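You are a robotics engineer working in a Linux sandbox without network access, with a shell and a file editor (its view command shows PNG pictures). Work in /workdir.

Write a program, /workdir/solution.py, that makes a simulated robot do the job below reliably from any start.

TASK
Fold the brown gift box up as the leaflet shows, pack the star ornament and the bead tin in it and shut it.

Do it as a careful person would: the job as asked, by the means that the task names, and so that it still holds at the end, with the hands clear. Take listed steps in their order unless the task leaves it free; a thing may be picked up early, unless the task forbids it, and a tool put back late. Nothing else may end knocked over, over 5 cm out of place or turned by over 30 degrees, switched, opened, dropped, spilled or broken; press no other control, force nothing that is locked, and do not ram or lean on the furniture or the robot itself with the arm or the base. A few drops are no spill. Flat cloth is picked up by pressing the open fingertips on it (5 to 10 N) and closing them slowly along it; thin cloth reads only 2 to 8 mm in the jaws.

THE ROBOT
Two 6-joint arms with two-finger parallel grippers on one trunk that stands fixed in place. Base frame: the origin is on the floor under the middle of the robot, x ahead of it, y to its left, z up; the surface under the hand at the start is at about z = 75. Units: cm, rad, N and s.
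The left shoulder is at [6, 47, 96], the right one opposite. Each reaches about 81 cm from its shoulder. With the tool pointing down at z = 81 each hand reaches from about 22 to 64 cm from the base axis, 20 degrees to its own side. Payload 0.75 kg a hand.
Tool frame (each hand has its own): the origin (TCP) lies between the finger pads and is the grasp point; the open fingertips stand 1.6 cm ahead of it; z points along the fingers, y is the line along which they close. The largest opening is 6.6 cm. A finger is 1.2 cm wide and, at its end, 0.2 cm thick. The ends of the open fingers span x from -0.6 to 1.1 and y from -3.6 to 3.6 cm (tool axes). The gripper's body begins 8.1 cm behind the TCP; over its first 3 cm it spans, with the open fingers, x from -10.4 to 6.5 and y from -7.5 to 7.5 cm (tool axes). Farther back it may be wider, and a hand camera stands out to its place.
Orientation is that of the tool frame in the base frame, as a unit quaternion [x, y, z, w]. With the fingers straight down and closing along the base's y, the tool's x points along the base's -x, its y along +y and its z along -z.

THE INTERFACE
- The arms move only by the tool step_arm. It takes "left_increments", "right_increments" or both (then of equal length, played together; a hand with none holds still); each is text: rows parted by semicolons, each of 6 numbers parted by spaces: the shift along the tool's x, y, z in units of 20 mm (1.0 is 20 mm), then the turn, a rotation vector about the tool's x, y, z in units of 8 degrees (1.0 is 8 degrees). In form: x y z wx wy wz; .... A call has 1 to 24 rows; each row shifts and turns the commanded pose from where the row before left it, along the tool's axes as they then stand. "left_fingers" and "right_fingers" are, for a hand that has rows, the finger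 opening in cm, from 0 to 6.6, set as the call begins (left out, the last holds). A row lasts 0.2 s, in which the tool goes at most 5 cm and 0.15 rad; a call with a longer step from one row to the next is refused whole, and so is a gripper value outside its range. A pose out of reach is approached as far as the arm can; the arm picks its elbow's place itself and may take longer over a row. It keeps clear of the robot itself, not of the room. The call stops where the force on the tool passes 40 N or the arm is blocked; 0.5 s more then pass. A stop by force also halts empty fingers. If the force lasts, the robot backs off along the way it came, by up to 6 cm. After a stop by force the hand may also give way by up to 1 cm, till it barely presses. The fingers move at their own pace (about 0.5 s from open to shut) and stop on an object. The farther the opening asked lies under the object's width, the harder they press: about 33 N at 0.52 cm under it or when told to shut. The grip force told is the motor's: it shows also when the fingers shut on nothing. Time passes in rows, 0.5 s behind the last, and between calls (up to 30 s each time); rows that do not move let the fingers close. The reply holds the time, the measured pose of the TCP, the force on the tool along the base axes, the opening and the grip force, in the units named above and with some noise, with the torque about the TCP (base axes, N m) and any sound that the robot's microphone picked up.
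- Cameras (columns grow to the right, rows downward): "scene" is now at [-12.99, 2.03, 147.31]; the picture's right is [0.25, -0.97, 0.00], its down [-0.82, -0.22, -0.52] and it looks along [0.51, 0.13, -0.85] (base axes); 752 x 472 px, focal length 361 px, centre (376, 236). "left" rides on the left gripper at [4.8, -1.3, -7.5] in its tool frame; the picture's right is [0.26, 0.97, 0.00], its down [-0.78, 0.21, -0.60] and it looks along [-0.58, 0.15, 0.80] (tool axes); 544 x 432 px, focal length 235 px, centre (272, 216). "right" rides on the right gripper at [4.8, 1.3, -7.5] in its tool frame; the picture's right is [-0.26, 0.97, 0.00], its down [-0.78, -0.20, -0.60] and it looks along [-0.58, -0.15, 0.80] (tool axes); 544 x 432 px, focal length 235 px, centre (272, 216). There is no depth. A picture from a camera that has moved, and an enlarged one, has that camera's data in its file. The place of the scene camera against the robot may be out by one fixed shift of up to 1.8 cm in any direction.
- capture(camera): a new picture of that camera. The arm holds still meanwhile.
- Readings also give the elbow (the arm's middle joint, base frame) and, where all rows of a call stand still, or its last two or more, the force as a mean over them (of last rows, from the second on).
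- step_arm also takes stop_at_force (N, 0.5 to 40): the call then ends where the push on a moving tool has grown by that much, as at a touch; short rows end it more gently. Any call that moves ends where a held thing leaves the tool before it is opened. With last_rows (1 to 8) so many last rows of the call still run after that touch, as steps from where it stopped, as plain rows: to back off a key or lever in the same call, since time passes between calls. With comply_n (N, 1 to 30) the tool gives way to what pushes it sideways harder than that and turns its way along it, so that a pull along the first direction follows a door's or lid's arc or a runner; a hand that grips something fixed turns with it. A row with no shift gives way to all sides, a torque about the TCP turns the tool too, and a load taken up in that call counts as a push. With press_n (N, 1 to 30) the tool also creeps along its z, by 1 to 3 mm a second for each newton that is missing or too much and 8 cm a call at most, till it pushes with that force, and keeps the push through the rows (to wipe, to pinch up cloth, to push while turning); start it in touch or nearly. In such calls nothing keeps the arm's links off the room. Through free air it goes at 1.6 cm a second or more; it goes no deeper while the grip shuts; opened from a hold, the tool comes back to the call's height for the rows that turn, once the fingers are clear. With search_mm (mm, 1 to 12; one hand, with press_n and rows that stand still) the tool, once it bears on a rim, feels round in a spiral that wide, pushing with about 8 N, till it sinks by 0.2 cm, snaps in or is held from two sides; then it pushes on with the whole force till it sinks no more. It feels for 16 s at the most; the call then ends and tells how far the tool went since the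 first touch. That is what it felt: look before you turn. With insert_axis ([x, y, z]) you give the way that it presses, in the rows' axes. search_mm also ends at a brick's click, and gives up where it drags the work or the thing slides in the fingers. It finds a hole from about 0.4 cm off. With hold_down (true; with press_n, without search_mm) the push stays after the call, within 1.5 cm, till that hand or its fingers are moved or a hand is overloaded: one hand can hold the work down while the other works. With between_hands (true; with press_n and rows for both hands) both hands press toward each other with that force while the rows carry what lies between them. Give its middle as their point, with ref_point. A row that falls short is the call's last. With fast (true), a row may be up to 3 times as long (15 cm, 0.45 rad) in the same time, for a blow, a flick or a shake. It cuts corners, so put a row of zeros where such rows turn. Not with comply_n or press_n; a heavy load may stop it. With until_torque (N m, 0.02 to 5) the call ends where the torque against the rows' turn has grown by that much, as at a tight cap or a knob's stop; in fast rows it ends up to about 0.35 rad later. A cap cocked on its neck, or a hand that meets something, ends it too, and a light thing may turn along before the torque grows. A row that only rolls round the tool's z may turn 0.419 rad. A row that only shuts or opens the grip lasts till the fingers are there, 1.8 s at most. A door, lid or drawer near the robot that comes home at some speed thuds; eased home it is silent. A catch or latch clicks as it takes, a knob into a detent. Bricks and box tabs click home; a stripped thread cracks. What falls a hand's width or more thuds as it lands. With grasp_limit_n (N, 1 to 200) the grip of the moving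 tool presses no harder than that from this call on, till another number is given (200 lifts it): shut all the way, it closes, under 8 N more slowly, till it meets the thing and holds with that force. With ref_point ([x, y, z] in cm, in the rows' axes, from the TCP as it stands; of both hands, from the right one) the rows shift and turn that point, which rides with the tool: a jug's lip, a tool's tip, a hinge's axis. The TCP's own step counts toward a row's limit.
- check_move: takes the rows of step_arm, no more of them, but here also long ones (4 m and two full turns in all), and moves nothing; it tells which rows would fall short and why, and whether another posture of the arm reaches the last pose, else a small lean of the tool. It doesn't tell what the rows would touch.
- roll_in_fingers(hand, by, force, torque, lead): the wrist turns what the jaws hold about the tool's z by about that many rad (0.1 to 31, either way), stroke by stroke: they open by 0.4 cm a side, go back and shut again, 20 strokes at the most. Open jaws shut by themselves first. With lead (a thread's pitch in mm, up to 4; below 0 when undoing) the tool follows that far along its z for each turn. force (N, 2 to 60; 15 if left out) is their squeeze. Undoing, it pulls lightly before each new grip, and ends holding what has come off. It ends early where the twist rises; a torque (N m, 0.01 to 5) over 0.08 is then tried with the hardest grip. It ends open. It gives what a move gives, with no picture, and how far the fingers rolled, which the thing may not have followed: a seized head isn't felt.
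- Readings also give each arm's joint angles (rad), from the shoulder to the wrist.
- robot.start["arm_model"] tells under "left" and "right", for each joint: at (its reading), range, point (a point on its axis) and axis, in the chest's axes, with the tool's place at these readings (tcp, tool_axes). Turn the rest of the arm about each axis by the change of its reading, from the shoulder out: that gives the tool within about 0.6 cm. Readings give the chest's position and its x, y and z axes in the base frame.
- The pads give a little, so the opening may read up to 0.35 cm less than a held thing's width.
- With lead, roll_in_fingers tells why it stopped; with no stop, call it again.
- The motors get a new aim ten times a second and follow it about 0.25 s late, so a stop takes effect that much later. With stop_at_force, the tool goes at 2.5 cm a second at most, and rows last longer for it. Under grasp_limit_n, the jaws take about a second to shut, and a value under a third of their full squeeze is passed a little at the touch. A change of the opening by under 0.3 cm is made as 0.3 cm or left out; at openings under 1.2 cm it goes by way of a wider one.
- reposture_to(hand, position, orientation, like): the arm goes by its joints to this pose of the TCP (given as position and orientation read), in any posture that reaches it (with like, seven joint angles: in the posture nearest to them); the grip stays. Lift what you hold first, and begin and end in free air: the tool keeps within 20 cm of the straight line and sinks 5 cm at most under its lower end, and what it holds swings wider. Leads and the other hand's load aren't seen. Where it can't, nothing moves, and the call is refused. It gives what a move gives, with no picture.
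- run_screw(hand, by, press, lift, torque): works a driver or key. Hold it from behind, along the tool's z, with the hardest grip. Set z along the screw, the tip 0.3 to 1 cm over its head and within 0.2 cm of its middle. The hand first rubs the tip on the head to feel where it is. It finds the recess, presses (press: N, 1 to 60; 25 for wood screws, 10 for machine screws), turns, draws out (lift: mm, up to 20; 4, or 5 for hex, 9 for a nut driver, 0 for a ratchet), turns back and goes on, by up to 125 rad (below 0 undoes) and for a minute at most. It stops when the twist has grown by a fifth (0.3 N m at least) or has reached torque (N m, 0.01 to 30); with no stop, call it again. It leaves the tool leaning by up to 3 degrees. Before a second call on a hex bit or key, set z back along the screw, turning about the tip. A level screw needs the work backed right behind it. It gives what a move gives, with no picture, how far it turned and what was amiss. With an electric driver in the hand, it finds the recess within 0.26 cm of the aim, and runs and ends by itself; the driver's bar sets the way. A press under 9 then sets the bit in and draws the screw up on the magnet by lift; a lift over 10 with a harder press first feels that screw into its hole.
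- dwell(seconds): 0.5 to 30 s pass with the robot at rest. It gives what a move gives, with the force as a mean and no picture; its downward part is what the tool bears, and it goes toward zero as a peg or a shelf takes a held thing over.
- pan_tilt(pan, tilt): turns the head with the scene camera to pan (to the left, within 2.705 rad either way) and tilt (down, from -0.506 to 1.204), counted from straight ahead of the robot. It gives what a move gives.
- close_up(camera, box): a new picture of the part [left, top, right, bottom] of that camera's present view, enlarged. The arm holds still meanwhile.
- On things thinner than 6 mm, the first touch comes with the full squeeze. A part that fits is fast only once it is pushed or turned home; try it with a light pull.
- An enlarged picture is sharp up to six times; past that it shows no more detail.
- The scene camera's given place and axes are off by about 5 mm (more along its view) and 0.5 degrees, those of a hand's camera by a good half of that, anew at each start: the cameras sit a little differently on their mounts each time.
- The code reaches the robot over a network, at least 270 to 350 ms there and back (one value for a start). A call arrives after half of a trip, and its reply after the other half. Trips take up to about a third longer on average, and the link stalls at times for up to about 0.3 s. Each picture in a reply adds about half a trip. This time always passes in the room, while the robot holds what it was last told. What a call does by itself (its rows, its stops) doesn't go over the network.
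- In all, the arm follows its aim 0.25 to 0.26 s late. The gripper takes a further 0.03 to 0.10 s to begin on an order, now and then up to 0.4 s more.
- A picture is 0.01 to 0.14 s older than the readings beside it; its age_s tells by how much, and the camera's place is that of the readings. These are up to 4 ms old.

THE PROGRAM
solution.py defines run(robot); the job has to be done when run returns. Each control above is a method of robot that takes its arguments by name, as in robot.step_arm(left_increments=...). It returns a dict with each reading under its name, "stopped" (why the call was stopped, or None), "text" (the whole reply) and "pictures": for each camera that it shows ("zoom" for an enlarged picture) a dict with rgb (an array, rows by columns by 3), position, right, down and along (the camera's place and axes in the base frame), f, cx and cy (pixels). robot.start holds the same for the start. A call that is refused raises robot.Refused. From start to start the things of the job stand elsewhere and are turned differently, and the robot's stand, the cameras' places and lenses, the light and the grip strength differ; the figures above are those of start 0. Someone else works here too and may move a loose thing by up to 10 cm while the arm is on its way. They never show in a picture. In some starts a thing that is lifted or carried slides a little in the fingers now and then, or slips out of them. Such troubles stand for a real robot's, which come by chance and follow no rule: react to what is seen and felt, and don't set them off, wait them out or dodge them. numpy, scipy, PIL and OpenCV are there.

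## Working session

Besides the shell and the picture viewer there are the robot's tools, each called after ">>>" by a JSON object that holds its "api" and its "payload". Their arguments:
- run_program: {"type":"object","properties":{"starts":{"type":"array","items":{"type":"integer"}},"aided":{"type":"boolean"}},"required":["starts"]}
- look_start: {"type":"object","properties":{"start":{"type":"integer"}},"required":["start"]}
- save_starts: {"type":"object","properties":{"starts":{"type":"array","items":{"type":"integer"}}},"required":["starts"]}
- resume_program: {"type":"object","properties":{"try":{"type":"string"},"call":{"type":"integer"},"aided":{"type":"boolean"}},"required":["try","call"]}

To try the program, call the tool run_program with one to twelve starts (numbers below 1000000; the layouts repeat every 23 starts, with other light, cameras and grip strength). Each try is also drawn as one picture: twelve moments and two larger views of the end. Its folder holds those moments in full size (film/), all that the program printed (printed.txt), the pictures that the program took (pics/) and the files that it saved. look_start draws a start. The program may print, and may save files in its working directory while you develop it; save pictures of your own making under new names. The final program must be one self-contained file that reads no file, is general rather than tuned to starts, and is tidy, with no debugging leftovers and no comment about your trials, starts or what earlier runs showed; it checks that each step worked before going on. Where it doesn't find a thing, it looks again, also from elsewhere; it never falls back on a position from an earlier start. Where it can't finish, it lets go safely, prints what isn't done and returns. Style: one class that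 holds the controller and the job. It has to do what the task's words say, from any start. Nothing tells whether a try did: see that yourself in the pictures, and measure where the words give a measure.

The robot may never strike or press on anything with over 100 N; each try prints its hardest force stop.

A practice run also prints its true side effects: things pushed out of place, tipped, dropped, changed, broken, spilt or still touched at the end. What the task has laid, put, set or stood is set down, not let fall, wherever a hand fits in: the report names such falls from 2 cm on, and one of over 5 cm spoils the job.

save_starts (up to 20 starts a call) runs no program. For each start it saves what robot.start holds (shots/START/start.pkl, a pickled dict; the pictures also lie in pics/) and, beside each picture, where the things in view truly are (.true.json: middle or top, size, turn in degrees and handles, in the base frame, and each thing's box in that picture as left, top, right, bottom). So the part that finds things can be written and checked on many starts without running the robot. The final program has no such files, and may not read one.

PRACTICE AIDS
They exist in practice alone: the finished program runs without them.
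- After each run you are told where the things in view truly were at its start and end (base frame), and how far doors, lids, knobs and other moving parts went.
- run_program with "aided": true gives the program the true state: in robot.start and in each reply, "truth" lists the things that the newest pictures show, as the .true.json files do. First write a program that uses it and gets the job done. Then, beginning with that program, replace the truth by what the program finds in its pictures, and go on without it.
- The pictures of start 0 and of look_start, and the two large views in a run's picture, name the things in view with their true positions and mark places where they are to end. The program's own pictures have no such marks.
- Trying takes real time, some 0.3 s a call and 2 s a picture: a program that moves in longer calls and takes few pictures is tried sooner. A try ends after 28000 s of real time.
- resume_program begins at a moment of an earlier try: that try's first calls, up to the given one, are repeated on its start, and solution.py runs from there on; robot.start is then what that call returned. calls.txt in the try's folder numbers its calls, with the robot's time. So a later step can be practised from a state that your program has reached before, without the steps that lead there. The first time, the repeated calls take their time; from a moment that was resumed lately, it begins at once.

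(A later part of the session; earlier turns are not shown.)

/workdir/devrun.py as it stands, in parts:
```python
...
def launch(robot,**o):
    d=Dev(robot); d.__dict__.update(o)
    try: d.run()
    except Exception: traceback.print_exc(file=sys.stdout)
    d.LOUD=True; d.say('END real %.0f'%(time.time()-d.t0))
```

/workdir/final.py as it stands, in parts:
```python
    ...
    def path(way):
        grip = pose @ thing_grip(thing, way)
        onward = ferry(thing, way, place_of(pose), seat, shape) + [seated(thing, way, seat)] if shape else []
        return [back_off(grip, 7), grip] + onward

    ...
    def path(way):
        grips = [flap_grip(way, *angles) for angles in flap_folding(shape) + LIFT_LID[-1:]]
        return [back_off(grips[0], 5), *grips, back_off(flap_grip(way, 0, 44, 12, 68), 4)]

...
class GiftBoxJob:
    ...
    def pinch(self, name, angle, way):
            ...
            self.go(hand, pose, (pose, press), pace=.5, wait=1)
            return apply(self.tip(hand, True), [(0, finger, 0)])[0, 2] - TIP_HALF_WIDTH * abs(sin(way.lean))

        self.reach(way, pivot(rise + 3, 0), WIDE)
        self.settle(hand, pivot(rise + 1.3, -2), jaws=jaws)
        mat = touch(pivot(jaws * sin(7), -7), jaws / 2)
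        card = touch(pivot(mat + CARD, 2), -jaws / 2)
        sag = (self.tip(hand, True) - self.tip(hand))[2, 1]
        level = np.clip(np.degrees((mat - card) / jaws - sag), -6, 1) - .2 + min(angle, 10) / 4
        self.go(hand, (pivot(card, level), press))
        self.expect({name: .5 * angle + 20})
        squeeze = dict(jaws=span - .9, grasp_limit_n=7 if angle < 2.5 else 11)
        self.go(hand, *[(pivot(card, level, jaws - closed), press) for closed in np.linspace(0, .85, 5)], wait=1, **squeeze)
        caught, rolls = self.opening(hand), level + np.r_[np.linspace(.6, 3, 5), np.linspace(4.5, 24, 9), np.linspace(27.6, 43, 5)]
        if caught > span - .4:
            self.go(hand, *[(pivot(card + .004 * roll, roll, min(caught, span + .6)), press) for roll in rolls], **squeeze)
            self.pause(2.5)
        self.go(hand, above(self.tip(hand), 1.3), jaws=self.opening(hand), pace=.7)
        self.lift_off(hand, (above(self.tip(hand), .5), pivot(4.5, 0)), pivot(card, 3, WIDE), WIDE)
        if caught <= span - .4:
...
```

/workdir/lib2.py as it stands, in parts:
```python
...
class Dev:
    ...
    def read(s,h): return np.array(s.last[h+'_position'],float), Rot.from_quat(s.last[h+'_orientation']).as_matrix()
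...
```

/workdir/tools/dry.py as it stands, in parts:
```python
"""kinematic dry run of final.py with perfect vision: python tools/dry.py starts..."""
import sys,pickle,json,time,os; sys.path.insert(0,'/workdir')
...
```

```bash
cd /workdir; cat src/e_planner.py; grep -n "def astride" -A14 src/b_stages.py; grep -n "def pinch_task\|'pinch'" -B1 -A12 src/b_stages.py | head -80
```

```text
    # ------------------------------------------------------------------------ the planner

    def strain(self, hand, places, task, obstacles=None):
        """What each way of doing a task costs a hand, with the box at each of the places."""
        balls, costs = hand_balls(task.opening), []
        for some in np.array_split(places, task.tools.size * len(places) // 500000 + 1):
            tools = lying(some, MAT_HEIGHT)[:, None, None] @ task.tools
            joints, slack = self.solve(hand, tools)
            cost = (task.costs + shortfall(joint_margin(joints).min(-1) - .03, .25) + shortfall(slack.min(-1) - task.slack, 2.5)
                    + .1 * np.abs(joints[..., 5]).max(-1) + BARRED * (np.abs(np.diff(joints, axis=-2)) > 3.3).any((-1, -2)))
            viable = cost < BARRED
            centres = apply(tools[viable], balls[:, :3])
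            off_mat = ((centres[..., -2:, 0] < self.mat[0, 0] + 1) & (centres[..., -2:, 2] < MAT_HEIGHT + 1.3)).any((-1, -2))
            cost[viable] += shortfall(clearance(centres, balls[:, 3], obstacles or self.obstacles).min(-1) + .2, 1.5) + BARRED * off_mat
            costs.append(cost)
        return np.vstack(costs)

    def crowding(self, places, shape):
        """What it costs that the box comes near each of the other things, and that its base leaves the mat."""
        rim = apply(lying(places, MAT_HEIGHT), rim_points(shape)[::2])
        return np.array([shortfall(clearance(rim, 0, [obstacle]) - .3, 1.2) for obstacle in self.obstacles]
                        + [shortfall(rim[..., PIECES.panel[::2] == 0, 0].min(-1) - self.mat[0, 0] + 3.5, 3.5)])

    def passage(self):
        """What it costs to slide the box to each of the places, coming nearer to things than it is already."""
        here = self.state[PLACE]
        costs = np.array([self.crowding(places, self.shape()) for places in np.linspace(here, self.places, 10)])
        return (costs.max(0) - costs[0]).sum(0) + np.linalg.norm((self.places - here) / (20, 20, 60), axis=1)

    def weigh(self, key, places):
        """The cost of a stage for each place of the box, leading hand and way, and the other hand's best ways."""
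        first, *others = self.stages[key].tasks
        costs = np.stack([self.strain(hand, places, first) for hand in HANDS], 1)
        partners = np.zeros((len(others),) + costs.shape, np.int16)
        middle = lying(places.mean(0), MAT_HEIGHT)
        for lead, (hand, other) in enumerate((HANDS, HANDS[::-1])):
            for number, task in enumerate(others):
                helping = self.strain(other, places, task)
                mine, theirs = (part.min(0) < part.min() + 6 for part in (costs[:, lead], helping))
                clash = shortfall(arm_gaps(arm_balls(hand, middle @ first.tools[mine, -number:], first.opening),
                                           arm_balls(other, middle @ task.tools[theirs], task.opening)) - ARM_GUARD, 3.5)
                costs[:, lead, ~mine] += BARRED
                for row, offers in enumerate(helping[:, theirs]):
                    costs[row, lead, mine] += (clash + offers).min(1)
                    partners[number, row, lead, mine] = np.flatnonzero(theirs)[(clash + offers).argmin(1)]
        return costs, partners

    def plan(self):
        """Work out, from the last stage backward, what each place of the box is worth for the rest of the job."""
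        (near, right), (_, left) = self.mat
        places = grid(np.arange(near + 6, near + 23, 2), np.arange(max(right + 15, -28), min(left - 15, 28), 1.5),
                      180 * round(self.state[2] / 180) + np.arange(-37.5, 55, 7.5))
        crowding = [self.crowding(places, stage.shape).sum(0) for stage in self.stages.values()]
        self.places = places[np.min(crowding, 0) < BARRED]
        later = np.zeros(len(self.places))
        for key, stage in reversed(self.stages.items()):
            self.tabulate(key)
            stage.later, worth = later, stage.table.min((1, 2)) * (not stage.spare) + later
            later = np.minimum(worth - worth.min(), MOVE_COST)

    def tabulate(self, key):
        stage = self.stages[key]
        crowding = self.crowding(self.places, stage.shape).sum(0)
        stage.table = np.full((len(self.places), 2, len(stage.tasks[0].costs)), 3. * BARRED)
        stage.table[crowding < BARRED] = self.weigh(key, self.places[crowding < BARRED])[0]
        stage.table += crowding[:, None, None]

    @staticmethod
    def blame(stage, place, ways):
        """Remember a failure, so that the next try goes about it differently with both hands."""
        stage.failures.append((place, ways[0].index))
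        for helping, way in zip(stage.tasks[1:], ways[1:]):
            helping.costs = helping.costs + (helping.values == helping.values[way.index[1]]).mean(1) / 2

    def disfavour(self, key, places):
        """Ways that are like one that has failed cost more, and so does its hand near the place where it failed."""
        stage = self.stages[key]
        costs, values = np.zeros((len(places),) + stage.table.shape[1:]), stage.tasks[0].values
        for place, (lead, option) in stage.failures:
            costs[:, lead] += np.exp(-(((places - place) / (4, 4, 12)) ** 2).sum(1))[:, None] + (values == values[option]).mean(1)
        return costs

    def choose(self, key, extra=0., held=None):
        """The hands and ways for a stage with the box where it is, and their cost."""
        stage, here = self.stages[key], self.state[None, PLACE]
        costs, partners = self.weigh(key, here)
        costs = (costs + extra + self.disfavour(key, here))[0]
        lead, option = held.index if held else np.unravel_index(costs.argmin(), costs.shape)
        ways = [way_of(stage.tasks[0], lead, option)]
        ways += [way_of(task, 1 - lead, partner[0, lead, option]) for task, partner in zip(stage.tasks[1:], partners)]
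        return ways, costs[lead, option]

    def begin(self, key, extra=0., task=None):
        """Move the box first if that pays, then share the stage's tasks out between the hands; `task` replaces the leading one."""
        stage = self.stages[key]
        if task:
            stage.tasks[0] = task
            self.tabulate(key)
        worth = (stage.table + extra + self.disfavour(key, self.places)).min((1, 2)) + stage.later
        for price in (MOVE_COST, 3 * MOVE_COST, BARRED, None):
            ways, cost = self.choose(key, extra)
            nearest = np.linalg.norm((self.places - self.state[PLACE]) / (1, 1, 4), axis=1).argmin()
            if price is None or not self.move_box(worth, cost + stage.later[nearest] - price):
                break
        self.chosen = stage, self.state[PLACE].copy(), ways
        return ways

    def move_box(self, worth, bid):
        """Take the box by a standing wall to a better place, if there is one that is worth less than the bid."""
        walls = ['front'] if self.locked() else [name for name in ('right side', 'left side') if self.angle(name) > 62]
        if worth.min() >= bid or not walls or self.angle('back', 'lid') > 135:
            return False
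        self.survey()
        total, offers = worth + self.passage(), []
        for name in walls:
            grips = holding_front() if name == 'front' else carrying(name, self.angle(name))
            for lead, hand in enumerate(HANDS):
                effort = np.maximum(self.strain(hand, self.places, grips), self.strain(hand, self.state[None, PLACE], grips))
                costs = (total[:, None] + effort / 3 + BARRED * (effort > BARRED)).min(0)
                offers.append((costs.min(), name, way_of(grips, lead, costs.argmin())))
        cost, name, way = min(offers, key=lambda offer: offer[0])
        if cost >= bid + 1:
            return False
        if name == 'front':
            self.hold_front(way)
        else:
            self.take(way, lambda: side_grip(name, way, self.angle(name)))
        self.haul(way.hand, worth)
        self.review()
        return True

    def haul(self, hand, worth, lift=.3):
        """Slide the box, held by a wall, to the best of the places that this grip can take it to, giving things a berth."""
        tip, here = self.tip(hand), self.state[PLACE].copy()
        tool = tip @ rz(self.arms[hand].flip) @ TIP_TO_TOOL
        grip = Record(tools=np.array([[tool, back_off(tool, 4)]]), costs=0, opening=1, slack=.5)
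        effort = self.strain(hand, self.places, grip)[:, 0]
        swing = np.abs(self.solve(hand, lying(self.places, MAT_HEIGHT) @ tool)[0] - self.arms[hand].aim).max(1)
        there = self.places[np.argmin(worth + self.passage() + effort / 3 + BARRED * ((effort > BARRED) | (swing > 2.5)))]

        def hindrance(route):
            return (self.crowding(route, self.shape()).sum(0).mean() + self.strain(hand, route, grip).max()
                    + np.abs(np.diff(route[:, 1])).sum() / 4)

        routes = [np.linspace(here, there, 6) + np.outer((0, 1, 1, 1, .7, 0), (0, bow, 0)) for bow in (0, 1.5, 3)]
        path = inverse(self.box()) @ lying(min(routes, key=hindrance), MAT_HEIGHT) @ tip
        try:
            self.go(hand, *above(path, lift), path[-1], pace=1.5, swing=4)
        finally:
            moved = inverse(self.box()) @ self.tool(hand, self.arms[hand].aim) @ inverse(tool)
            self.state[PLACE] = np.r_[place_of(self.box() @ moved)[:2], here[2] + place_of(moved)[2]]
83:def astride(name, way, across, height, roll=0., finger=0.):
84-    """The jaws square to a crease of the flat card, one finger `across` beyond it."""
85-    corner = shift(z=TIP_HALF_WIDTH * np.abs(sin(way.lean)))
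86-    return CREASES[name] @ shift(way.along, across, height) @ rx(roll) @ corner @ pointing(way.lean, finger)
87-
88-
89-def clasp(name, shape, along, out, lean, skew=0.):
90-    """The jaws on both faces of a panel."""
91-    return panel_frame(name, shape) @ shift(along, out) @ rx(skew - 90) @ pointing(lean)
92-
93-
94-def side_grip(name, way, angle, out=3.):
95-    return clasp(name, {name: angle}, way.along, out, way.lean, min(0, 133 - angle))
96-
97-
312-
313:def pinch_task(name, along, lean):
314-    return task(lambda way: [astride(name, way, 2, 5)] + [astride(name, way, -.5, .3, roll, -2.8) for roll in (-8, 20, 40)],
315-                lambda way: (way.lean / 16) ** 2 + np.abs(way.along) / 12, opening=6, slack=1.2, along=along, lean=lean)
316-
317-
318-def job_stages():
319-    """The stages in their order, each with the shape that the box then has and the tasks of the hands.
320-
321-    One hand leads with the first task. The other does the second meanwhile, and a third once the first has ended.
322-    A spare stage is only done if something has gone amiss.
323-    """
324-    stages, shape = {}, {}
325-
--
331-        choices = dict(along=(-6, -3, 0, 3, 6), lean=leans(30, 7.5))
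332:        add(('pinch', name), pinch_task(name, **choices), then={name: 80})
333-        add(('bend', name), task(lambda way: [back_off(side_grip(name, way, 72), 4.6)]
334-                                 + [side_grip(name, way, angle, 2.5) for angle in np.linspace(72, SIDE_BEND, 5)], plain, **choices))
335-    for name in BACK_EARS:
336-        add(('ear', name), ear_task(name, shape), pressing(shape, (-3, 3), (5, 11, 17)), then={name: 85})
337:    add(('pinch', 'inner'), pinch_task('inner', (-1.2, 0, 1.2), leans(30, 7.5)), then=dict(top=3, inner=30))
338-    for name in ('right front ear', 'left front ear'):
339-        add(('ear', name), ear_task(name, shape), pressing(shape, (-3, 3), (-22, -15, -2, 11)), then={name: 85})
340-    choices = dict(along=(-1, 0, 1), lean=leans(40, 8))
341-    add(('curl',), task(lambda way: [back_off(inner_grip(way, CURL[0]), 4.4)] + [inner_grip(way, k) for k in CURL[:3]], plain, **choices),
342-        then=dict(top=18, inner=58))
343-    add(('raise',), task(lambda way: [inner_grip(way, k) for k in (CURL[2], CURL[-1], RAISE[1], RAISE[-1])], plain, **choices),
344-        pressing(shape, (-3, 0, 3), (-3.5, -1)), then=dict(front=26, top=3, inner=52))
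345-    add(('push',), task(lambda way: [front_push(way, 15, 8)] + [front_push(way, angle) for angle in (15, 50, 86)], plain,
346-                        along=(-4, 0, 4), lean=leans(40)),
347-        pressing(shape, (-3, 0, 3), (-3.5, -1)), then=dict(front=49))
348-    for name in BACK_EARS:
349-        add(('ear meanwhile', name), ear_task(name, shape), pressing(shape, (-3, 0, 3), (0, 2.5)), spare=True)
```

```bash
cd /workdir; ls runs/120_start306 | head -30; cut -c1-230 runs/120_start306/log.txt | grep -v "^\S* \S* *move" | head -90; cat runs/118_start306/printed.txt | head -40
```

```text
calls.txt
ck110.pkl
ck130.pkl
ck149.pkl
ck15.pkl
ck35.pkl
ck54.pkl
ck72.pkl
ck90.pkl
film
film.png
fit001.pkl
fit002.pkl
fit003.pkl
fit004.pkl
fit005.pkl
fit006.pkl
fit007.pkl
fit008.pkl
fit009.pkl
fit010.pkl
fit011.pkl
fit012.pkl
fit013.pkl
fit014.pkl
fit015.pkl
fit016.pkl
fit017.pkl
fit018.pkl
fit019.pkl
[2 4s] anchor left moved [-0.3  0.1 -0.3] bias [ 0.  -0.1 -0.2  0.  -1.3  0. ]
[4 10s] anchor right moved [-0.  -0.2 -0. ] bias [-6.3 -0.2  3.6  0.  -2.5 -8. ]
[7 12s] fit 1 s 0s true [ 46.9   4.2 -34. ] perr [-0.8  0.6  0. ]  | 
[10 18s] fit 2 l 0s true [ 46.9   4.2 -34. ] perr [ 0.1  0.1 -0.4]  | 
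[13 28s] fit 3 r 0s true [ 46.9   4.2 -34. ] perr [-0.4  0.5  0.1]  | 
[15 33s] GOAL fold the right side up lack 77 real 59
[15 33s] BEGIN pinch right side [ 46.5   4.7 -33.9] cost 1.6 ['right -6 -15 0']
[18 69s] fit 4 rs 0s true [ 46.9   4.2 -34. ] perr [-0.5  0.3 -0. ]  | 
[29 92s] peek 1 held [ 47.    4.3 -34. ] 0  | r op 4.10/0 r40.0 tip [-8.61 -6.09  1.46] miss [ 0.6 -0.1 -0.7] F [ 1 -2 22]
[32 97s] lying pinch right side right True 0.93 of 30 [ 46.8   4.1 -34. ] 0
[35 103s] fit 5 sr 1s true [ 46.8   4.1 -34. ] perr [-0.4  0.4  0.2]  | Rs=0(-0)
[35 103s] GOAL fold the right side up lack 77 real 83
[35 103s] BEGIN pinch right side [ 46.4   4.5 -33.8] cost 3.6 ['right -6 -15 0']
[38 110s] fit 6 rs 0s true [ 46.8   4.1 -34. ] perr [-0.4  0.4  0.3]  | 
[48 132s] peek 2 held [ 46.8   4.1 -34. ] 0  | r op 3.90/0 r40.3 tip [-8.55 -6.32  1.51] miss [ 0.6 -0.3 -0.7] F [ 0 -8 24]
[51 136s] lying pinch right side right True 0.94 of 30 [ 46.8   4.  -34. ] 0
[54 143s] fit 7 sr 0s true [ 46.8   4.  -34. ] perr [-0.4  0.5  0.3]  | Rs=0(-0)
[54 143s] GOAL fold the right side up lack 77 real 101
[54 143s] BEGIN pinch right side [ 46.4   4.5 -33.7] cost 5.2 ['right -3 -22.5 0']
[57 150s] fit 8 rs 0s true [ 46.8   4.  -34. ] perr [-0.4  0.5  0.4]  | 
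[66 169s] peek 3 held [ 46.8   4.1 -34. ] 0  | r op 4.06/0 r40.0 tip [-8.26 -3.1   1.69] miss [ 0.9 -0.1 -0.7] F [ 1 -3 22]
[69 174s] lying pinch right side right True 0.91 of 25 [ 46.7   4.  -34. ] 0
[72 181s] fit 9 sr 0s true [ 46.7   4.  -34. ] perr [-0.3  0.4  0.5]  | Rs=0(-0)
[72 181s] GOAL fold the right side up lack 77 real 120
[72 181s] BEGIN pinch right side [ 46.4   4.4 -33.5] cost 6.9 ['right -6 -15 0']
[75 188s] fit 10 rs 0s true [ 46.7   4.  -34. ] perr [-0.1  0.4  0.7]  | 
[84 208s] peek 4 held [ 46.7   4.  -34. ] 0  | r op 3.94/0 r39.8 tip [-8.37 -6.25  1.64] miss [ 0.9 -0.3 -0.7] F [ 1 -3 21]
[87 212s] lying pinch right side right True 0.90 of 30 [ 46.6   3.9 -34. ] 0
[90 219s] fit 11 sr 0s true [ 46.6   3.9 -34. ] perr [-0.1  0.4  0.8]  | Rs=0(-1)
[90 219s] GOAL fold the right side up lack 77 real 139
[90 219s] BEGIN pinch right side [ 46.5   4.3 -33.2] cost 8.5 ['right -3 -22.5 0']
[93 226s] fit 12 rs 0s true [ 46.6   3.9 -34. ] perr [-0.1  0.4  0.7]  | 
[104 247s] peek 5 held [ 46.6   3.9 -34. ] 0  | r op 4.06/0 r39.8 tip [-8.52 -3.23  1.66] miss [ 0.7 -0.2 -0.7] F [ 0 -2 22]
[107 253s] lying pinch right side right True 0.89 of 25 [ 46.6   3.8 -34. ] 0
[110 259s] fit 13 sr 0s true [ 46.6   3.8 -34. ] perr [-0.2  0.5  0.7]  | Rs=0(-1)
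[110 259s] GOAL fold the right side up lack 78 real 156
[110 259s] BEGIN pinch right side [ 46.4   4.3 -33.3] cost 9.8 ['right -6 -7.5 0']
[113 266s] fit 14 rs 0s true [ 46.6   3.8 -34. ] perr [-0.2  0.5  0.7]  | 
[124 289s] peek 6 held [ 46.4   3.9 -34. ] 0 Rs=6 | r op 4.25/0 r39.8 tip [-8.87 -6.26  1.59] miss [ 0.4 -0.3 -0.6] F [-1 -3 22]
[127 293s] lying pinch right side right True 0.94 of 30 [ 46.3   3.8 -34. ] 0
[130 300s] fit 15 sr 0s true [ 46.3   3.8 -34. ] perr [-0.1  0.5  0.7]  | Rs=6(-1)
[130 300s] GOAL fold the right side up lack 72 real 174
[130 300s] BEGIN pinch right side [ 46.2   4.3 -33.3] cost 9.7 ['right -6 -7.5 0']
[133 307s] fit 16 rs 0s true [ 46.3   3.8 -34. ] perr [-0.1  0.5  0.6]  | 
[142 327s] peek 7 held [ 46.4   3.9 -34. ] 0 Rs=49 | r op 4.80/9 r41.0 tip [-9.41 -6.15  1.84] miss [-0.2 -0.2 -0.3] F [-1 -5 24]
[145 332s] lying pinch right side right True 0.93 of 28 [ 46.3   3.7 -33. ] 0
[149 340s] fit 17 sr 0s true [ 46.3   3.7 -33. ] perr [-0.2  0.5 -0. ]  | Rs=24(-1)
[149 340s] GOAL fold the right side up lack 54 real 193
[149 340s] BEGIN pinch right side [ 46.1   4.2 -33. ] cost 10.4 ['right -6 -7.5 0']
[153 348s] fit 18 rs 0s true [ 46.3   3.7 -33. ] perr [-0.2  0.5 -0.1]  | 
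[161 365s] haul right [ 46.1   4.2 -33.1] -> [ 45.5   0.5 -37.5]
[164 375s] peek 8 held [ 46.   -0.1 -38. ] 0 Rs=140 Rf=-8 Rb=-8 | r op 0.27/20 r42.9 tip [-4.72 -5.94  2.11] miss [ 0.5  0.1 -0. ] F [ 0  0 19]
[166 382s] haul right [ 45.5   0.5 -37.5] -> [ 45.5   0.5 -37.5]
[170 389s] fit 19 sr 1s true [ 45.9   0.1 -38. ] perr [-0.2  0.6  0.4]  | Rs=82(-1)
[170 389s] END real 220
Trying to fold the left side up: the left jaws hold 0.7 cm.
The box is folded, packed and shut.
```

```bash
cd /workdir; cut -c1-200 runs/120_start306/log.txt | sed -n '8,75p'; cut -c1-200 runs/120_start306/log.txt | grep -n "\[11[3-9] \|\[12[0-7] "; sed -n 1,200p src/c_control.py
```

```text
[18 69s] fit 4 rs 0s true [ 46.9   4.2 -34. ] perr [-0.5  0.3 -0. ]  | 
[20 73s]   move r op 6.59/0 r-1.7 tip [-10.58  -5.92   1.49] miss [-0.2  0.1  0.2] F [ 0 -1 -3]
[21 74s]   move r op 6.59/0 r-2.2 tip [-10.17  -5.98   1.06] miss [ 0.2  0.  -0.2] F [0 1 1]
[22 75s]   move r op 6.59/0 r-1.9 tip [-10.26  -6.09   1.17] miss [ 0.1 -0.1 -0.1] F [-1  6 -2]
[23 77s]   move r op 6.55/0 r-6.3 tip [-10.46  -6.14   0.24] miss [-0.1 -0.1 -0.3] F [ 1  2 18]
[24 80s]   move r op 6.55/0 r1.9 tip [-10.36  -5.97   0.28] miss [-0.  0. -0.] F [-1  2 20]
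[25 81s]   move r op 6.59/0 r-2.8 tip [-10.39  -5.97  -0.  ] miss [-0.  0. -0.] F [ 1 -5 24]
[26 84s]   move r op 5.58/6 r-3.0 tip [-9.9  -5.97  0.02] miss [ 0.  0. -0.] F [-2  4 21]
[27 88s]   move r op 4.10/0 r39.8 tip [-8.62 -6.09  1.46] miss [ 0.6 -0.1 -0.6] F [ 0 -2 22]
[29 92s] peek 1 held [ 47.    4.3 -34. ] 0  | r op 4.10/0 r40.0 tip [-8.61 -6.09  1.46] miss [ 0.6 -0.1 -0.7] F [ 1 -2 22]
[30 94s]   move r op 4.10/0 r40.0 tip [-8.77 -6.23  2.93] miss [ 0.4 -0.2 -0.5] F [ 1  3 -3]
[32 97s] lying pinch right side right True 0.93 of 30 [ 46.8   4.1 -34. ] 0
[35 103s] fit 5 sr 1s true [ 46.8   4.1 -34. ] perr [-0.4  0.4  0.2]  | Rs=0(-0)
[35 103s] GOAL fold the right side up lack 77 real 83
[35 103s] BEGIN pinch right side [ 46.4   4.5 -33.8] cost 3.6 ['right -6 -15 0']
[38 110s] fit 6 rs 0s true [ 46.8   4.1 -34. ] perr [-0.4  0.4  0.3]  | 
[40 114s]   move r op 6.59/0 r-2.2 tip [-10.4   -5.78   1.48] miss [-0.1  0.2  0.1] F [ 0  7 -2]
[41 115s]   move r op 6.59/0 r-1.6 tip [-10.36  -5.96   1.39] miss [-0.   0.   0.1] F [-2  5 -2]
[42 117s]   move r op 6.51/0 r-6.4 tip [-10.49  -6.15   0.33] miss [-0.2 -0.1 -0.2] F [ 1  3 19]
[43 120s]   move r op 6.55/0 r1.6 tip [-10.37  -6.3    0.32] miss [-0.  -0.3 -0.1] F [ 0  1 21]
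[44 121s]   move r op 6.59/0 r-2.2 tip [-10.38  -6.27   0.12] miss [-0.  -0.3  0. ] F [ 1 -6 24]
[45 123s]   move r op 5.54/6 r-2.4 tip [-9.88 -6.26  0.16] miss [ 0.  -0.3  0. ] F [ 0 -4 22]
[46 128s]   move r op 3.94/0 r40.3 tip [-8.55 -6.34  1.52] miss [ 0.6 -0.3 -0.6] F [ 1 -8 25]
[48 132s] peek 2 held [ 46.8   4.1 -34. ] 0  | r op 3.90/0 r40.3 tip [-8.55 -6.32  1.51] miss [ 0.6 -0.3 -0.7] F [ 0 -8 24]
[49 134s]   move r op 3.90/0 r40.3 tip [-8.78 -6.14  3.19] miss [ 0.4 -0.1 -0.3] F [ 1  5 -3]
[51 136s] lying pinch right side right True 0.94 of 30 [ 46.8   4.  -34. ] 0
[54 143s] fit 7 sr 0s true [ 46.8   4.  -34. ] perr [-0.4  0.5  0.3]  | Rs=0(-0)
[54 143s] GOAL fold the right side up lack 77 real 101
[54 143s] BEGIN pinch right side [ 46.4   4.5 -33.7] cost 5.2 ['right -3 -22.5 0']
[57 150s] fit 8 rs 0s true [ 46.8   4.  -34. ] perr [-0.4  0.5  0.4]  | 
[59 153s]   move r op 6.59/0 r-2.2 tip [-10.31  -2.93   1.27] miss [ 0.   0.1 -0.1] F [-1  6 -3]
[60 155s]   move r op 6.51/0 r-6.4 tip [-10.17  -3.07   0.47] miss [ 0.2 -0.1 -0.1] F [ 1  0 20]
[61 158s]   move r op 6.55/0 r1.5 tip [-10.06  -3.01   0.47] miss [ 0.3 -0.  -0.1] F [-1  3 21]
[62 159s]   move r op 6.59/0 r-2.5 tip [-10.13  -3.03   0.26] miss [ 0.2 -0.  -0. ] F [ 1 -3 22]
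[63 161s]   move r op 5.85/5 r-2.7 tip [-9.74 -3.05  0.27] miss [ 0.2 -0.  -0. ] F [-1  2 21]
[64 166s]   move r op 4.06/0 r39.7 tip [-8.28 -3.09  1.68] miss [ 0.9 -0.1 -0.7] F [ 0 -3 22]
[66 169s] peek 3 held [ 46.8   4.1 -34. ] 0  | r op 4.06/0 r40.0 tip [-8.26 -3.1   1.69] miss [ 0.9 -0.1 -0.7] F [ 1 -3 22]
[67 172s]   move r op 3.98/0 r40.2 tip [-8.56 -3.24  3.08] miss [ 0.6 -0.2 -0.6] F [ 1  2 -2]
[69 174s] lying pinch right side right True 0.91 of 25 [ 46.7   4.  -34. ] 0
[72 181s] fit 9 sr 0s true [ 46.7   4.  -34. ] perr [-0.3  0.4  0.5]  | Rs=0(-0)
[72 181s] GOAL fold the right side up lack 77 real 120
[72 181s] BEGIN pinch right side [ 46.4   4.4 -33.5] cost 6.9 ['right -6 -15 0']
[75 188s] fit 10 rs 0s true [ 46.7   4.  -34. ] perr [-0.1  0.4  0.7]  | 
[77 191s]   move r op 6.55/0 r-2.1 tip [-10.34  -6.07   1.21] miss [-0.  -0.1 -0.1] F [ 0  7 -2]
[78 194s]   move r op 6.51/0 r-6.4 tip [-10.35  -6.11   0.4 ] miss [-0.  -0.1 -0.1] F [ 1  5 19]
[79 196s]   move r op 6.51/0 r1.6 tip [-10.23  -6.24   0.4 ] miss [ 0.1 -0.2 -0. ] F [-1 -2 20]
[80 197s]   move r op 6.59/1 r-2.6 tip [-10.25  -6.23   0.17] miss [ 0.1 -0.2 -0. ] F [ 0 -6 25]
[81 199s]   move r op 5.69/6 r-2.8 tip [-9.82 -6.24  0.18] miss [ 0.1 -0.2 -0. ] F [-1 -1 24]
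[82 204s]   move r op 3.94/0 r39.5 tip [-8.38 -6.25  1.63] miss [ 0.8 -0.2 -0.7] F [ 1 -4 22]
[84 208s] peek 4 held [ 46.7   4.  -34. ] 0  | r op 3.94/0 r39.8 tip [-8.37 -6.25  1.64] miss [ 0.9 -0.3 -0.7] F [ 1 -3 21]
[85 210s]   move r op 3.82/0 r39.9 tip [-8.56 -6.18  3.06] miss [ 0.7 -0.2 -0.5] F [ 1  4 -2]
[87 212s] lying pinch right side right True 0.90 of 30 [ 46.6   3.9 -34. ] 0
[90 219s] fit 11 sr 0s true [ 46.6   3.9 -34. ] perr [-0.1  0.4  0.8]  | Rs=0(-1)
[90 219s] GOAL fold the right side up lack 77 real 139
[90 219s] BEGIN pinch right side [ 46.5   4.3 -33.2] cost 8.5 ['right -3 -22.5 0']
[93 226s] fit 12 rs 0s true [ 46.6   3.9 -34. ] perr [-0.1  0.4  0.7]  | 
[95 229s]   move r op 6.59/0 r-2.2 tip [-10.33  -3.12   1.27] miss [ 0.  -0.1 -0.1] F [ 0  7 -2]
[96 230s]   move r op 6.59/0 r-1.9 tip [-10.5   -3.1    1.23] miss [-0.2 -0.1 -0.1] F [ 0 -6  1]
[97 231s]   move r op 6.59/0 r-1.7 tip [-10.25  -3.02   1.23] miss [ 0.1 -0.  -0.1] F [ 0 -5  1]
[98 234s]   move r op 6.51/0 r-6.3 tip [-10.4   -3.27   0.41] miss [-0.1 -0.3 -0.2] F [ 2  2 20]
[99 236s]   move r op 6.55/0 r1.6 tip [-10.29  -3.16   0.43] miss [ 0.  -0.2 -0. ] F [-1  3 20]
[100 237s]   move r op 6.59/0 r-2.7 tip [-10.3   -3.15   0.17] miss [ 0.  -0.2 -0. ] F [ 1 -6 25]
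[101 239s]   move r op 6.20/6 r-2.8 tip [-10.22  -3.17   0.2 ] miss [-0.3 -0.2 -0. ] F [-1  4 20]
[102 244s]   move r op 4.06/0 r39.7 tip [-8.53 -3.22  1.66] miss [ 0.7 -0.2 -0.7] F [ 0 -3 21]
[104 247s] peek 5 held [ 46.6   3.9 -34. ] 0  | r op 4.06/0 r39.8 tip [-8.52 -3.23  1.66] miss [ 0.7 -0.2 -0.7] F [ 0 -2 22]
[105 250s]   move r op 3.98/0 r40.0 tip [-8.72 -3.28  3.08] miss [ 0.5 -0.3 -0.5] F [ 0  1 -1]
[107 253s] lying pinch right side right True 0.89 of 25 [ 46.6   3.8 -34. ] 0
[110 259s] fit 13 sr 0s true [ 46.6   3.8 -34. ] perr [-0.2  0.5  0.7]  | Rs=0(-1)
78:[113 266s] fit 14 rs 0s true [ 46.6   3.8 -34. ] perr [-0.2  0.5  0.7]  | 
79:[115 270s]   move r op 6.55/0 r-2.1 tip [-10.23  -5.98   1.07] miss [ 0.1  0.  -0.1] F [ 0 -2  1]
80:[116 271s]   move r op 6.55/0 r-1.8 tip [-10.35  -5.93   1.47] miss [-0.   0.1  0.3] F [-1  1 -1]
81:[117 272s]   move r op 6.55/0 r-2.1 tip [-10.37  -6.12   0.91] miss [-0.  -0.1 -0.3] F [ 0  8 -2]
82:[118 274s]   move r op 6.47/0 r-6.5 tip [-10.43  -6.23   0.23] miss [-0.1 -0.2 -0.2] F [ 1  2 21]
83:[119 277s]   move r op 6.51/0 r1.8 tip [-10.34  -6.28   0.26] miss [-0.  -0.3 -0. ] F [-1 -1 22]
84:[120 278s]   move r op 6.59/0 r-2.7 tip [-10.38  -6.27   0.01] miss [-0.  -0.3 -0. ] F [ 1 -7 25]
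85:[121 280s]   move r op 6.32/6 r-2.7 tip [-10.49  -6.24   0.02] miss [-0.6 -0.2 -0. ] F [-1 -5 21]
86:[122 285s]   move r op 4.29/0 r39.7 tip [-8.88 -6.25  1.58] miss [ 0.4 -0.3 -0.6] F [ 0 -3 23]
87:[124 289s] peek 6 held [ 46.4   3.9 -34. ] 0 Rs=6 | r op 4.25/0 r39.8 tip [-8.87 -6.26  1.59] miss [ 0.4 -0.3 -0.6] F [-1 -3 22]
88:[125 291s]   move r op 4.13/0 r39.7 tip [-9.06 -6.41  2.87] miss [ 0.2 -0.4 -0.6] F [ 0  4 -3]
89:[127 293s] lying pinch right side right True 0.94 of 30 [ 46.3   3.8 -34. ] 0


# ---------------------------------------------------------------------------- the program

# The estimate holds the box's place, its creases, and the errors of each camera and of the arm that bears it.
PLACE, ANGLES = slice(0, 3), slice(3, 17)
ERRORS = {'left': slice(17, 29), 'right': slice(29, 41), 'scene': slice(41, 47)}
ARM_DOUBT = (.35, .35, .3, .008, .008, .008, .012, .01, .01, .04, .03, .03)
ARM_DRIFT = (.05,) * 3 + (.001,) * 9
SCENE_DOUBT = (1.2,) * 3 + (.01,) * 3
LEAST_MATCH, LENIENCY = .25, 4.5
MOVE_COST = 2
NOWHERE = np.full(2, 99.)


class GiftBoxJob:
    """The controller of both arms, the eyes, the planner and the steps of the job.

    A step that goes wrong raises RuntimeError; the hands then let go, the box is looked at and the step is tried anew.
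    """

    def __init__(self, robot):
        self.robot, self.reply = robot, robot.start
        self.state = np.zeros(47)
        self.spread = np.diag(np.r_[5, 5, 10, [.3] * 14, ARM_DOUBT, ARM_DOUBT, SCENE_DOUBT] ** 2)
        self.unsure = {}
        self.arms = {hand: Record(command=self.reading(hand), aim=self.joints(hand), trend=np.zeros(6), bias=np.zeros(6),
                                  load=np.zeros(3), flip=0., gripping=False, holding=False, adrift=True, mount=None)
                     for hand in HANDS}
        self.engaged, self.clicks, self.grips_left, self.swung = [], 0, 0, False
        self.head = self.mat = self.places = None
        self.bounds, self.clutter, self.obstacles = [], [], []
        self.spots, self.set_down = dict.fromkeys(THINGS, NOWHERE), set()
        self.stages, self.chosen = job_stages(), None

    # ------------------------------------------------------------------------ the estimate

    def box(self):
        return lying(self.state[PLACE], MAT_HEIGHT)

    def shape(self):
        return dict(zip(NAMES[1:], self.state[ANGLES]))

    def angle(self, *names):
        return sum(self.shape()[name] for name in names)

    def doubt(self, index, deviation):
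        index = np.arange(len(self.state))[index]
        self.spread[index, index] += np.square(deviation)

    def expect(self, angles):
        """Note where creases should come to rest; the next look checks them over their whole range."""
        for name, angle in angles.items():
            self.unsure.setdefault(name, self.angle(name))
            self.state[ANGLES][NAMES.index(name) - 1] = angle

    # ------------------------------------------------------------------------ the arms

    def reading(self, hand):
        pose = shift(*self.reply[f'{hand}_position'])
        pose[:3, :3] = Rotation.from_quat(self.reply[f'{hand}_orientation']).as_matrix()
        return pose

    def joints(self, hand):
        return backward(hand, self.reading(hand))[0]

    def opening(self, hand):
        return self.reply[f'{hand}_opening']

    def tool(self, hand, joints):
        """Where the tool truly is at these joint readings."""
        error = self.state[ERRORS[hand]]
        return shift(*error[:3]) @ forward(hand, joints + error[6:])[-1]

    def solve(self, hand, tool):
        error = self.state[ERRORS[hand]]
        joints, slack = backward(hand, shift(*-error[:3]) @ tool)
        return joints - error[6:], slack

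    def attainable(self, hand, tool):
        joints, slack = self.solve(hand, tool)
        return slack > .25 and joint_margin(joints) > .01

    def tool_for(self, hand, tip):
        return self.box() @ tip @ rz(self.arms[hand].flip) @ TIP_TO_TOOL

    def tip(self, hand, measured=False):
        """The tip frame that a hand aims at, or has got to."""
        tool = self.tool(hand, self.joints(hand) if measured else self.arms[hand].aim)
        return inverse(self.box()) @ tool @ inverse(rz(self.arms[hand].flip) @ TIP_TO_TOOL)

    def interpolate(self, hand, steps, pace, swing):
        """Joint angles and forces, row by row, for steps that are tip frames or pairs of one and a force."""
        arm = self.arms[hand]
        rows, pose, load = [(arm.aim, arm.load)], self.tool(hand, arm.aim), arm.load
        for step in steps:
            tip, force = step if isinstance(step, tuple) else (step, np.zeros(3))
            goal, force = self.tool_for(hand, tip), self.box()[:3, :3] @ force
            count = max(np.linalg.norm(goal[:3, 3] - pose[:3, 3]) / pace, np.linalg.norm(force - load) / 6,
                        np.degrees(np.linalg.norm(rotation_between(pose, goal))) / swing, 1)
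            for part in np.linspace(0, 1, int(np.ceil(count - .05)) + 1)[1:]:
                between = blend(pose, goal, part)
                joints = self.solve(hand, between)[0]
                if not self.attainable(hand, between) or np.abs(joints - rows[-1][0]).max() > 1:
                    raise RuntimeError(f'the {hand} arm cannot reach that far')
                rows.append((joints, load + part * (force - load)))
            pose, load = goal, force
        return rows[1:]

    def compensate(self, hand, joints, force):
        """The pose to command so that the soft, sticking joints reach their aim and bear the force."""
        arm = self.arms[hand]
        change = joints - arm.aim
        arm.aim, arm.load, arm.trend = joints, force, np.clip(arm.trend + change / .002, -1, 1)
        points, axes = joint_axes(hand, joints)
        place = forward(hand, joints)[-1][:3, 3]
        give = np.cross(axes, place - points) @ force / JOINT_STIFFNESS
        friction = np.array([4, .25 * np.hypot(*(place - SHOULDER[hand])[:2]), 7.5, 3, 2, 6]) * 1e-3
        held = np.clip(np.abs(give) / friction, 0, 1) * (np.abs(change) < .002)
        return forward(hand, joints - arm.bias + give + friction * arm.trend * (1 - held))[-1]

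    def call(self, control, **arguments):
        try:
            reply = getattr(self.robot, control)(**arguments)
        except self.robot.Refused as refusal:
            raise RuntimeError(f'{control} was refused: {refusal}') from None
        self.reply = {**self.reply, **reply}
        self.clicks += reply['text'].count('click')
        return reply

    def pause(self, seconds):
        self.call('dwell', seconds=seconds)

    def anchor(self, hand):
        """Rows are relative, and a halt leaves the robot's command only roughly known; a move to a pose fixes it again."""
        arm = self.arms[hand]
        self.call('reposture_to', hand=hand, position=arm.command[:3, 3].tolist(), like=self.reply[f'{hand}_joint angles'],
                  orientation=Rotation.from_matrix(arm.command[:3, :3]).as_quat().tolist())
        arm.adrift = False

    def send(self, commands, jaws, **options):
        """Play the commanded poses of one or both hands together; card that is only pushed may slide off the fingers."""
        last, rows = {hand: self.arms[hand].command for hand in commands}, []
        for index in range(max(map(len, commands.values()))):
            goals = {hand: poses[min(index, len(poses) - 1)] for hand, poses in commands.items()}
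            count = 1 + int(max(max(np.linalg.norm((goals[hand] - last[hand])[:3, 3]) / 4.9,
                                    np.linalg.norm(rotation_between(last[hand], goals[hand])) / .147) for hand in goals))
            rows += [{hand: blend(last[hand], goals[hand], (k + 1) / count) for hand in goals} for k in range(count)]
            last = goals
        options.update({f'{hand}_fingers': float(np.clip(width, 0, WIDE)) for hand, width in jaws.items() if width is not None})
        for first in range(0, len(rows), 24):
            for hand in commands:
                poses = [row[hand] for row in rows[first:first + 24]]
                options[f'{hand}_increments'] = increments([self.arms[hand].command] + poses)
                self.arms[hand].command = poses[-1]
            reply = self.call('step_arm', **options)
            stop, short = reply['stopped'], re.search(r'out of reach[^(]*?(\d+) \(', reply['text'])
            halted = HANDS if stop else list(commands) * bool(short)
            rest = {hand: [self.arms[hand].command] for hand in halted}
            for hand in halted:
                self.arms[hand].command = self.reading(hand) if stop else rows[first + int(short[1]) - 1][hand]
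                self.arms[hand].adrift = True
            slip = re.search(r'row (\d+) \((\w+) hand\): the held thing left', stop or '')
            if slip and not self.arms[slip[2]].holding:
                rest.update({hand: [row[hand] for row in rows[first + int(slip[1]) - 1:]] for hand in commands})
                return self.send(rest, jaws)
            for hand in halted:
                vars(self.arms[hand]).update(aim=self.joints(hand), trend=np.zeros(6), load=np.zeros(3))
            if halted:
                raise RuntimeError(stop or 'a move fell short')

    def play(self, rows, jaws, free=False, **options):
        before = {hand: self.arms[hand].aim for hand in rows}
        self.send({hand: [self.compensate(hand, *row) for row in rows[hand]] for hand in rows}, jaws, **options)
        for hand in rows if free else ():
            arm = self.arms[hand]
            miss = np.clip(self.joints(hand) - arm.aim, -.02, .02) * (np.abs(arm.aim - before[hand]) > .01)
            arm.bias = np.clip(arm.bias + .4 * miss, -.04, .04)

    def go(self, hand, *steps, jaws=None, pace=3., swing=6.5, wait=0, **options):
        """Move one hand; `free` tells that it ends in free air, where its steady miss can be learnt."""
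        rows = self.interpolate(hand, steps, pace, swing)
        self.play({hand: rows + rows[-1:] * wait}, {hand: jaws}, **options)

    def go_together(self, paths, pace=3., swing=6.5):
        self.play({hand: self.interpolate(hand, steps, pace, swing) for hand, steps in paths.items()}, {})

    def settle(self, hand, *steps, jaws=None):
        """Move through free air and take out what miss is left."""
        arm = self.arms[hand]
        self.go(hand, *steps, jaws=jaws, free=True)
        self.engaged += [hand] * (hand not in self.engaged)
        for _ in range(3):
            if np.linalg.norm((self.tip(hand, True) - self.tip(hand))[:3, 3]) < .15:
                break
            miss, bias = self.joints(hand) - arm.aim, arm.bias
            arm.trend = np.where(np.abs(miss) > .002, -np.sign(miss), arm.trend)
            arm.bias = bias + .8 * miss
            self.go(hand, steps[-1])
            arm.bias = bias + .3 * miss
```

```bash
cd /workdir; sed -n 10,20p runs/120_start306/calls.txt | cut -c1-140
python - <<'E'
s=open('old/final_118.py').read()
a="- .2 + min(angle, 10) / 4\n"
assert s.count(a)==1
s=s.replace(a,"- .2 + min(angle, 10) / 4 + self.TRIM * (angle < 2.5)\n")
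a="grasp_limit_n=7 if angle < 2.5 else 11"
assert s.count(a)==1
s=s.replace(a,"grasp_limit_n=self.SQ if angle < 2.5 else 11")
open('final.py','w').write(s)
E
cat > solution.py <<'E'
import sys; sys.path.insert(0,'/workdir')
from devrun import launch
def run(robot): launch(robot,REPAIR=False,STOP='ear',DETAIL=('pinch',),TRIES=4,TRIM=-1.,SQ=7)
E
```

```text
10 18.9 s capture
11 23.3 s step_arm
12 27.8 s step_arm
13 28.1 s capture
14 32.9 s step_arm
15 33.3 s capture
16 69.1 s step_arm
17 69.5 s capture
18 70.0 s close_up
19 71.4 s step_arm
20 72.6 s step_arm
```

>>> {"api": "run_program", "payload": {"starts": [306], "aided": true}}

```text
start 306: the program ran to its end; ended at 224 s after 93 calls; force stops 0; side effects: none; picture: runs/121_start306/film.png
truly, at the start (base frame, cm): brown gift box middle [46.9, 4.2, 75.1], turned 146.0 degrees; star ornament middle [32.1, 28.1, 76.4], turned -81.0 degrees; brown gift box inside top [46.8, 4.1, 75.3], turned 146.0 degrees; bead tin middle [41.4, 28.0, 76.4], turned -91.0 degrees; folded yellow t-shirt middle [40.0, 46.5, 78.1], turned -89.0 degrees; brown gift box right back ear middle [32.4, 1.1, 75.1], turned to 0.0 degrees (shut 90.0, open 0.0); brown gift box right lid wing middle [27.4, -8.2, 75.1], turned to 0.0 degrees (shut 90.0, open 0.0); folded red t-shirt middle [41.0, 46.9, 76.0], turned -91.0 degrees; brown gift box back wall middle [40.9, -4.7, 75.1], turned to -0.0 degrees (shut 90.0, open 0.0); brown gift box lid middle [35.1, -13.1, 75.1], turned to 0.0 degrees (shut 90.0, open 0.0); ornament board middle [36.9, 28.0, 75.3], turned -91.0 degrees; brown gift box right side middle [38.4, 9.9, 75.1], turned to -0.0 degrees (shut 90.0, open 0.0); brown gift box lid flap middle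 [29.7, -21.2, 75.1], turned to 0.0 degrees (shut 90.0, open 0.0); brown gift box right front ear middle [44.5, 18.8, 75.1], turned to -0.0 degrees (shut 90.0, open 0.0); brown gift box left lid wing middle [42.5, -18.5, 75.1], turned to 0.0 degrees (shut 90.0, open 0.0); brown gift box left back ear middle [49.3, -10.3, 75.1], turned to 0.0 degrees (shut 90.0, open 0.0)
truly, at the end (base frame, cm): brown gift box middle [45.1, 5.0, 75.1], turned 148.0 degrees; star ornament middle [32.1, 28.1, 76.4], turned -81.0 degrees; brown gift box inside top [45.0, 4.8, 75.3], turned 148.0 degrees; bead tin middle [41.4, 28.0, 76.4], turned -91.0 degrees; folded yellow t-shirt middle [40.0, 46.5, 78.1], turned -89.0 degrees; paint dabber middle [39.0, -34.5, 78.9], turned 90.0 degrees; folded red t-shirt middle [41.0, 46.9, 76.0], turned -91.0 degrees; ornament board middle [36.9, 28.0, 75.3], turned -91.0 degrees; brown gift box lid flap middle [28.7, -20.9, 75.1], turned to -0.0 degrees (shut 90.0, open 0.0); orange beaker middle [49.0, -36.0, 77.3], turned 90.0 degrees; brown gift box right front ear middle [42.3, 19.5, 75.2], turned to -0.0 degrees (shut 90.0, open 0.0); brown gift box left lid wing middle [41.5, -17.9, 75.2], turned to -0.0 degrees (shut 90.0, open 0.0); brown gift box lid middle [33.9, -12.7, 75.2], turned to -0.0 degrees (shut 90.0, open 0.0); brown gift box right side middle [36.5, 10.4, 75.2], turned to 0.2 degrees (shut 90.0, open 0.0); brown gift box right lid wing middle [26.0, -8.1, 75.2], turned to 0.0 degrees (shut 90.0, open 0.0)
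truly, parts that move: brown gift box right back ear turns from 90 (shut) to 0 (open) degrees: 0 at the start, 0 to 0.2 on the way, 0.2 at the end; brown gift box right lid wing turns from 90 (shut) to 0 (open) degrees: 0 at the start, 0 to 0 on the way, 0 at the end; brown gift box back wall turns from 90 (shut) to 0 (open) degrees: -0 at the start, -0 to 0.2 on the way, 0 at the end; brown gift box lid turns from 90 (shut) to 0 (open) degrees: 0 at the start, -0.2 to 0 on the way, -0 at the end; brown gift box right side turns from 90 (shut) to 0 (open) degrees: -0 at the start, -0 to 0.3 on the way, 0.2 at the end; brown gift box lid flap turns from 90 (shut) to 0 (open) degrees: 0 at the start, 0 to 0 on the way, -0 at the end; brown gift box right front ear turns from 90 (shut) to 0 (open) degrees: -0 at the start, -0 to -0 on the way, -0 at the end; brown gift box left lid wing turns from 90 (shut) to 0 (open) degrees: 0 at the start, 0 to 0 on the way, -0 at the end
Not done: fold the right side up; fold the left side up; fold the right back ear in; fold the left back ear in; loosen the inner wall; fold the right front ear in; fold the left front ear in; fold the front up and roll it in; fold the right back ear clear of the back; fold the left back ear clear of the back; fold the back up; fold the right wing in; fold the left wing in; fold the flap in; pack the star ornament; pack the bead tin; shut the lid
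[93 223s] END real 134
```

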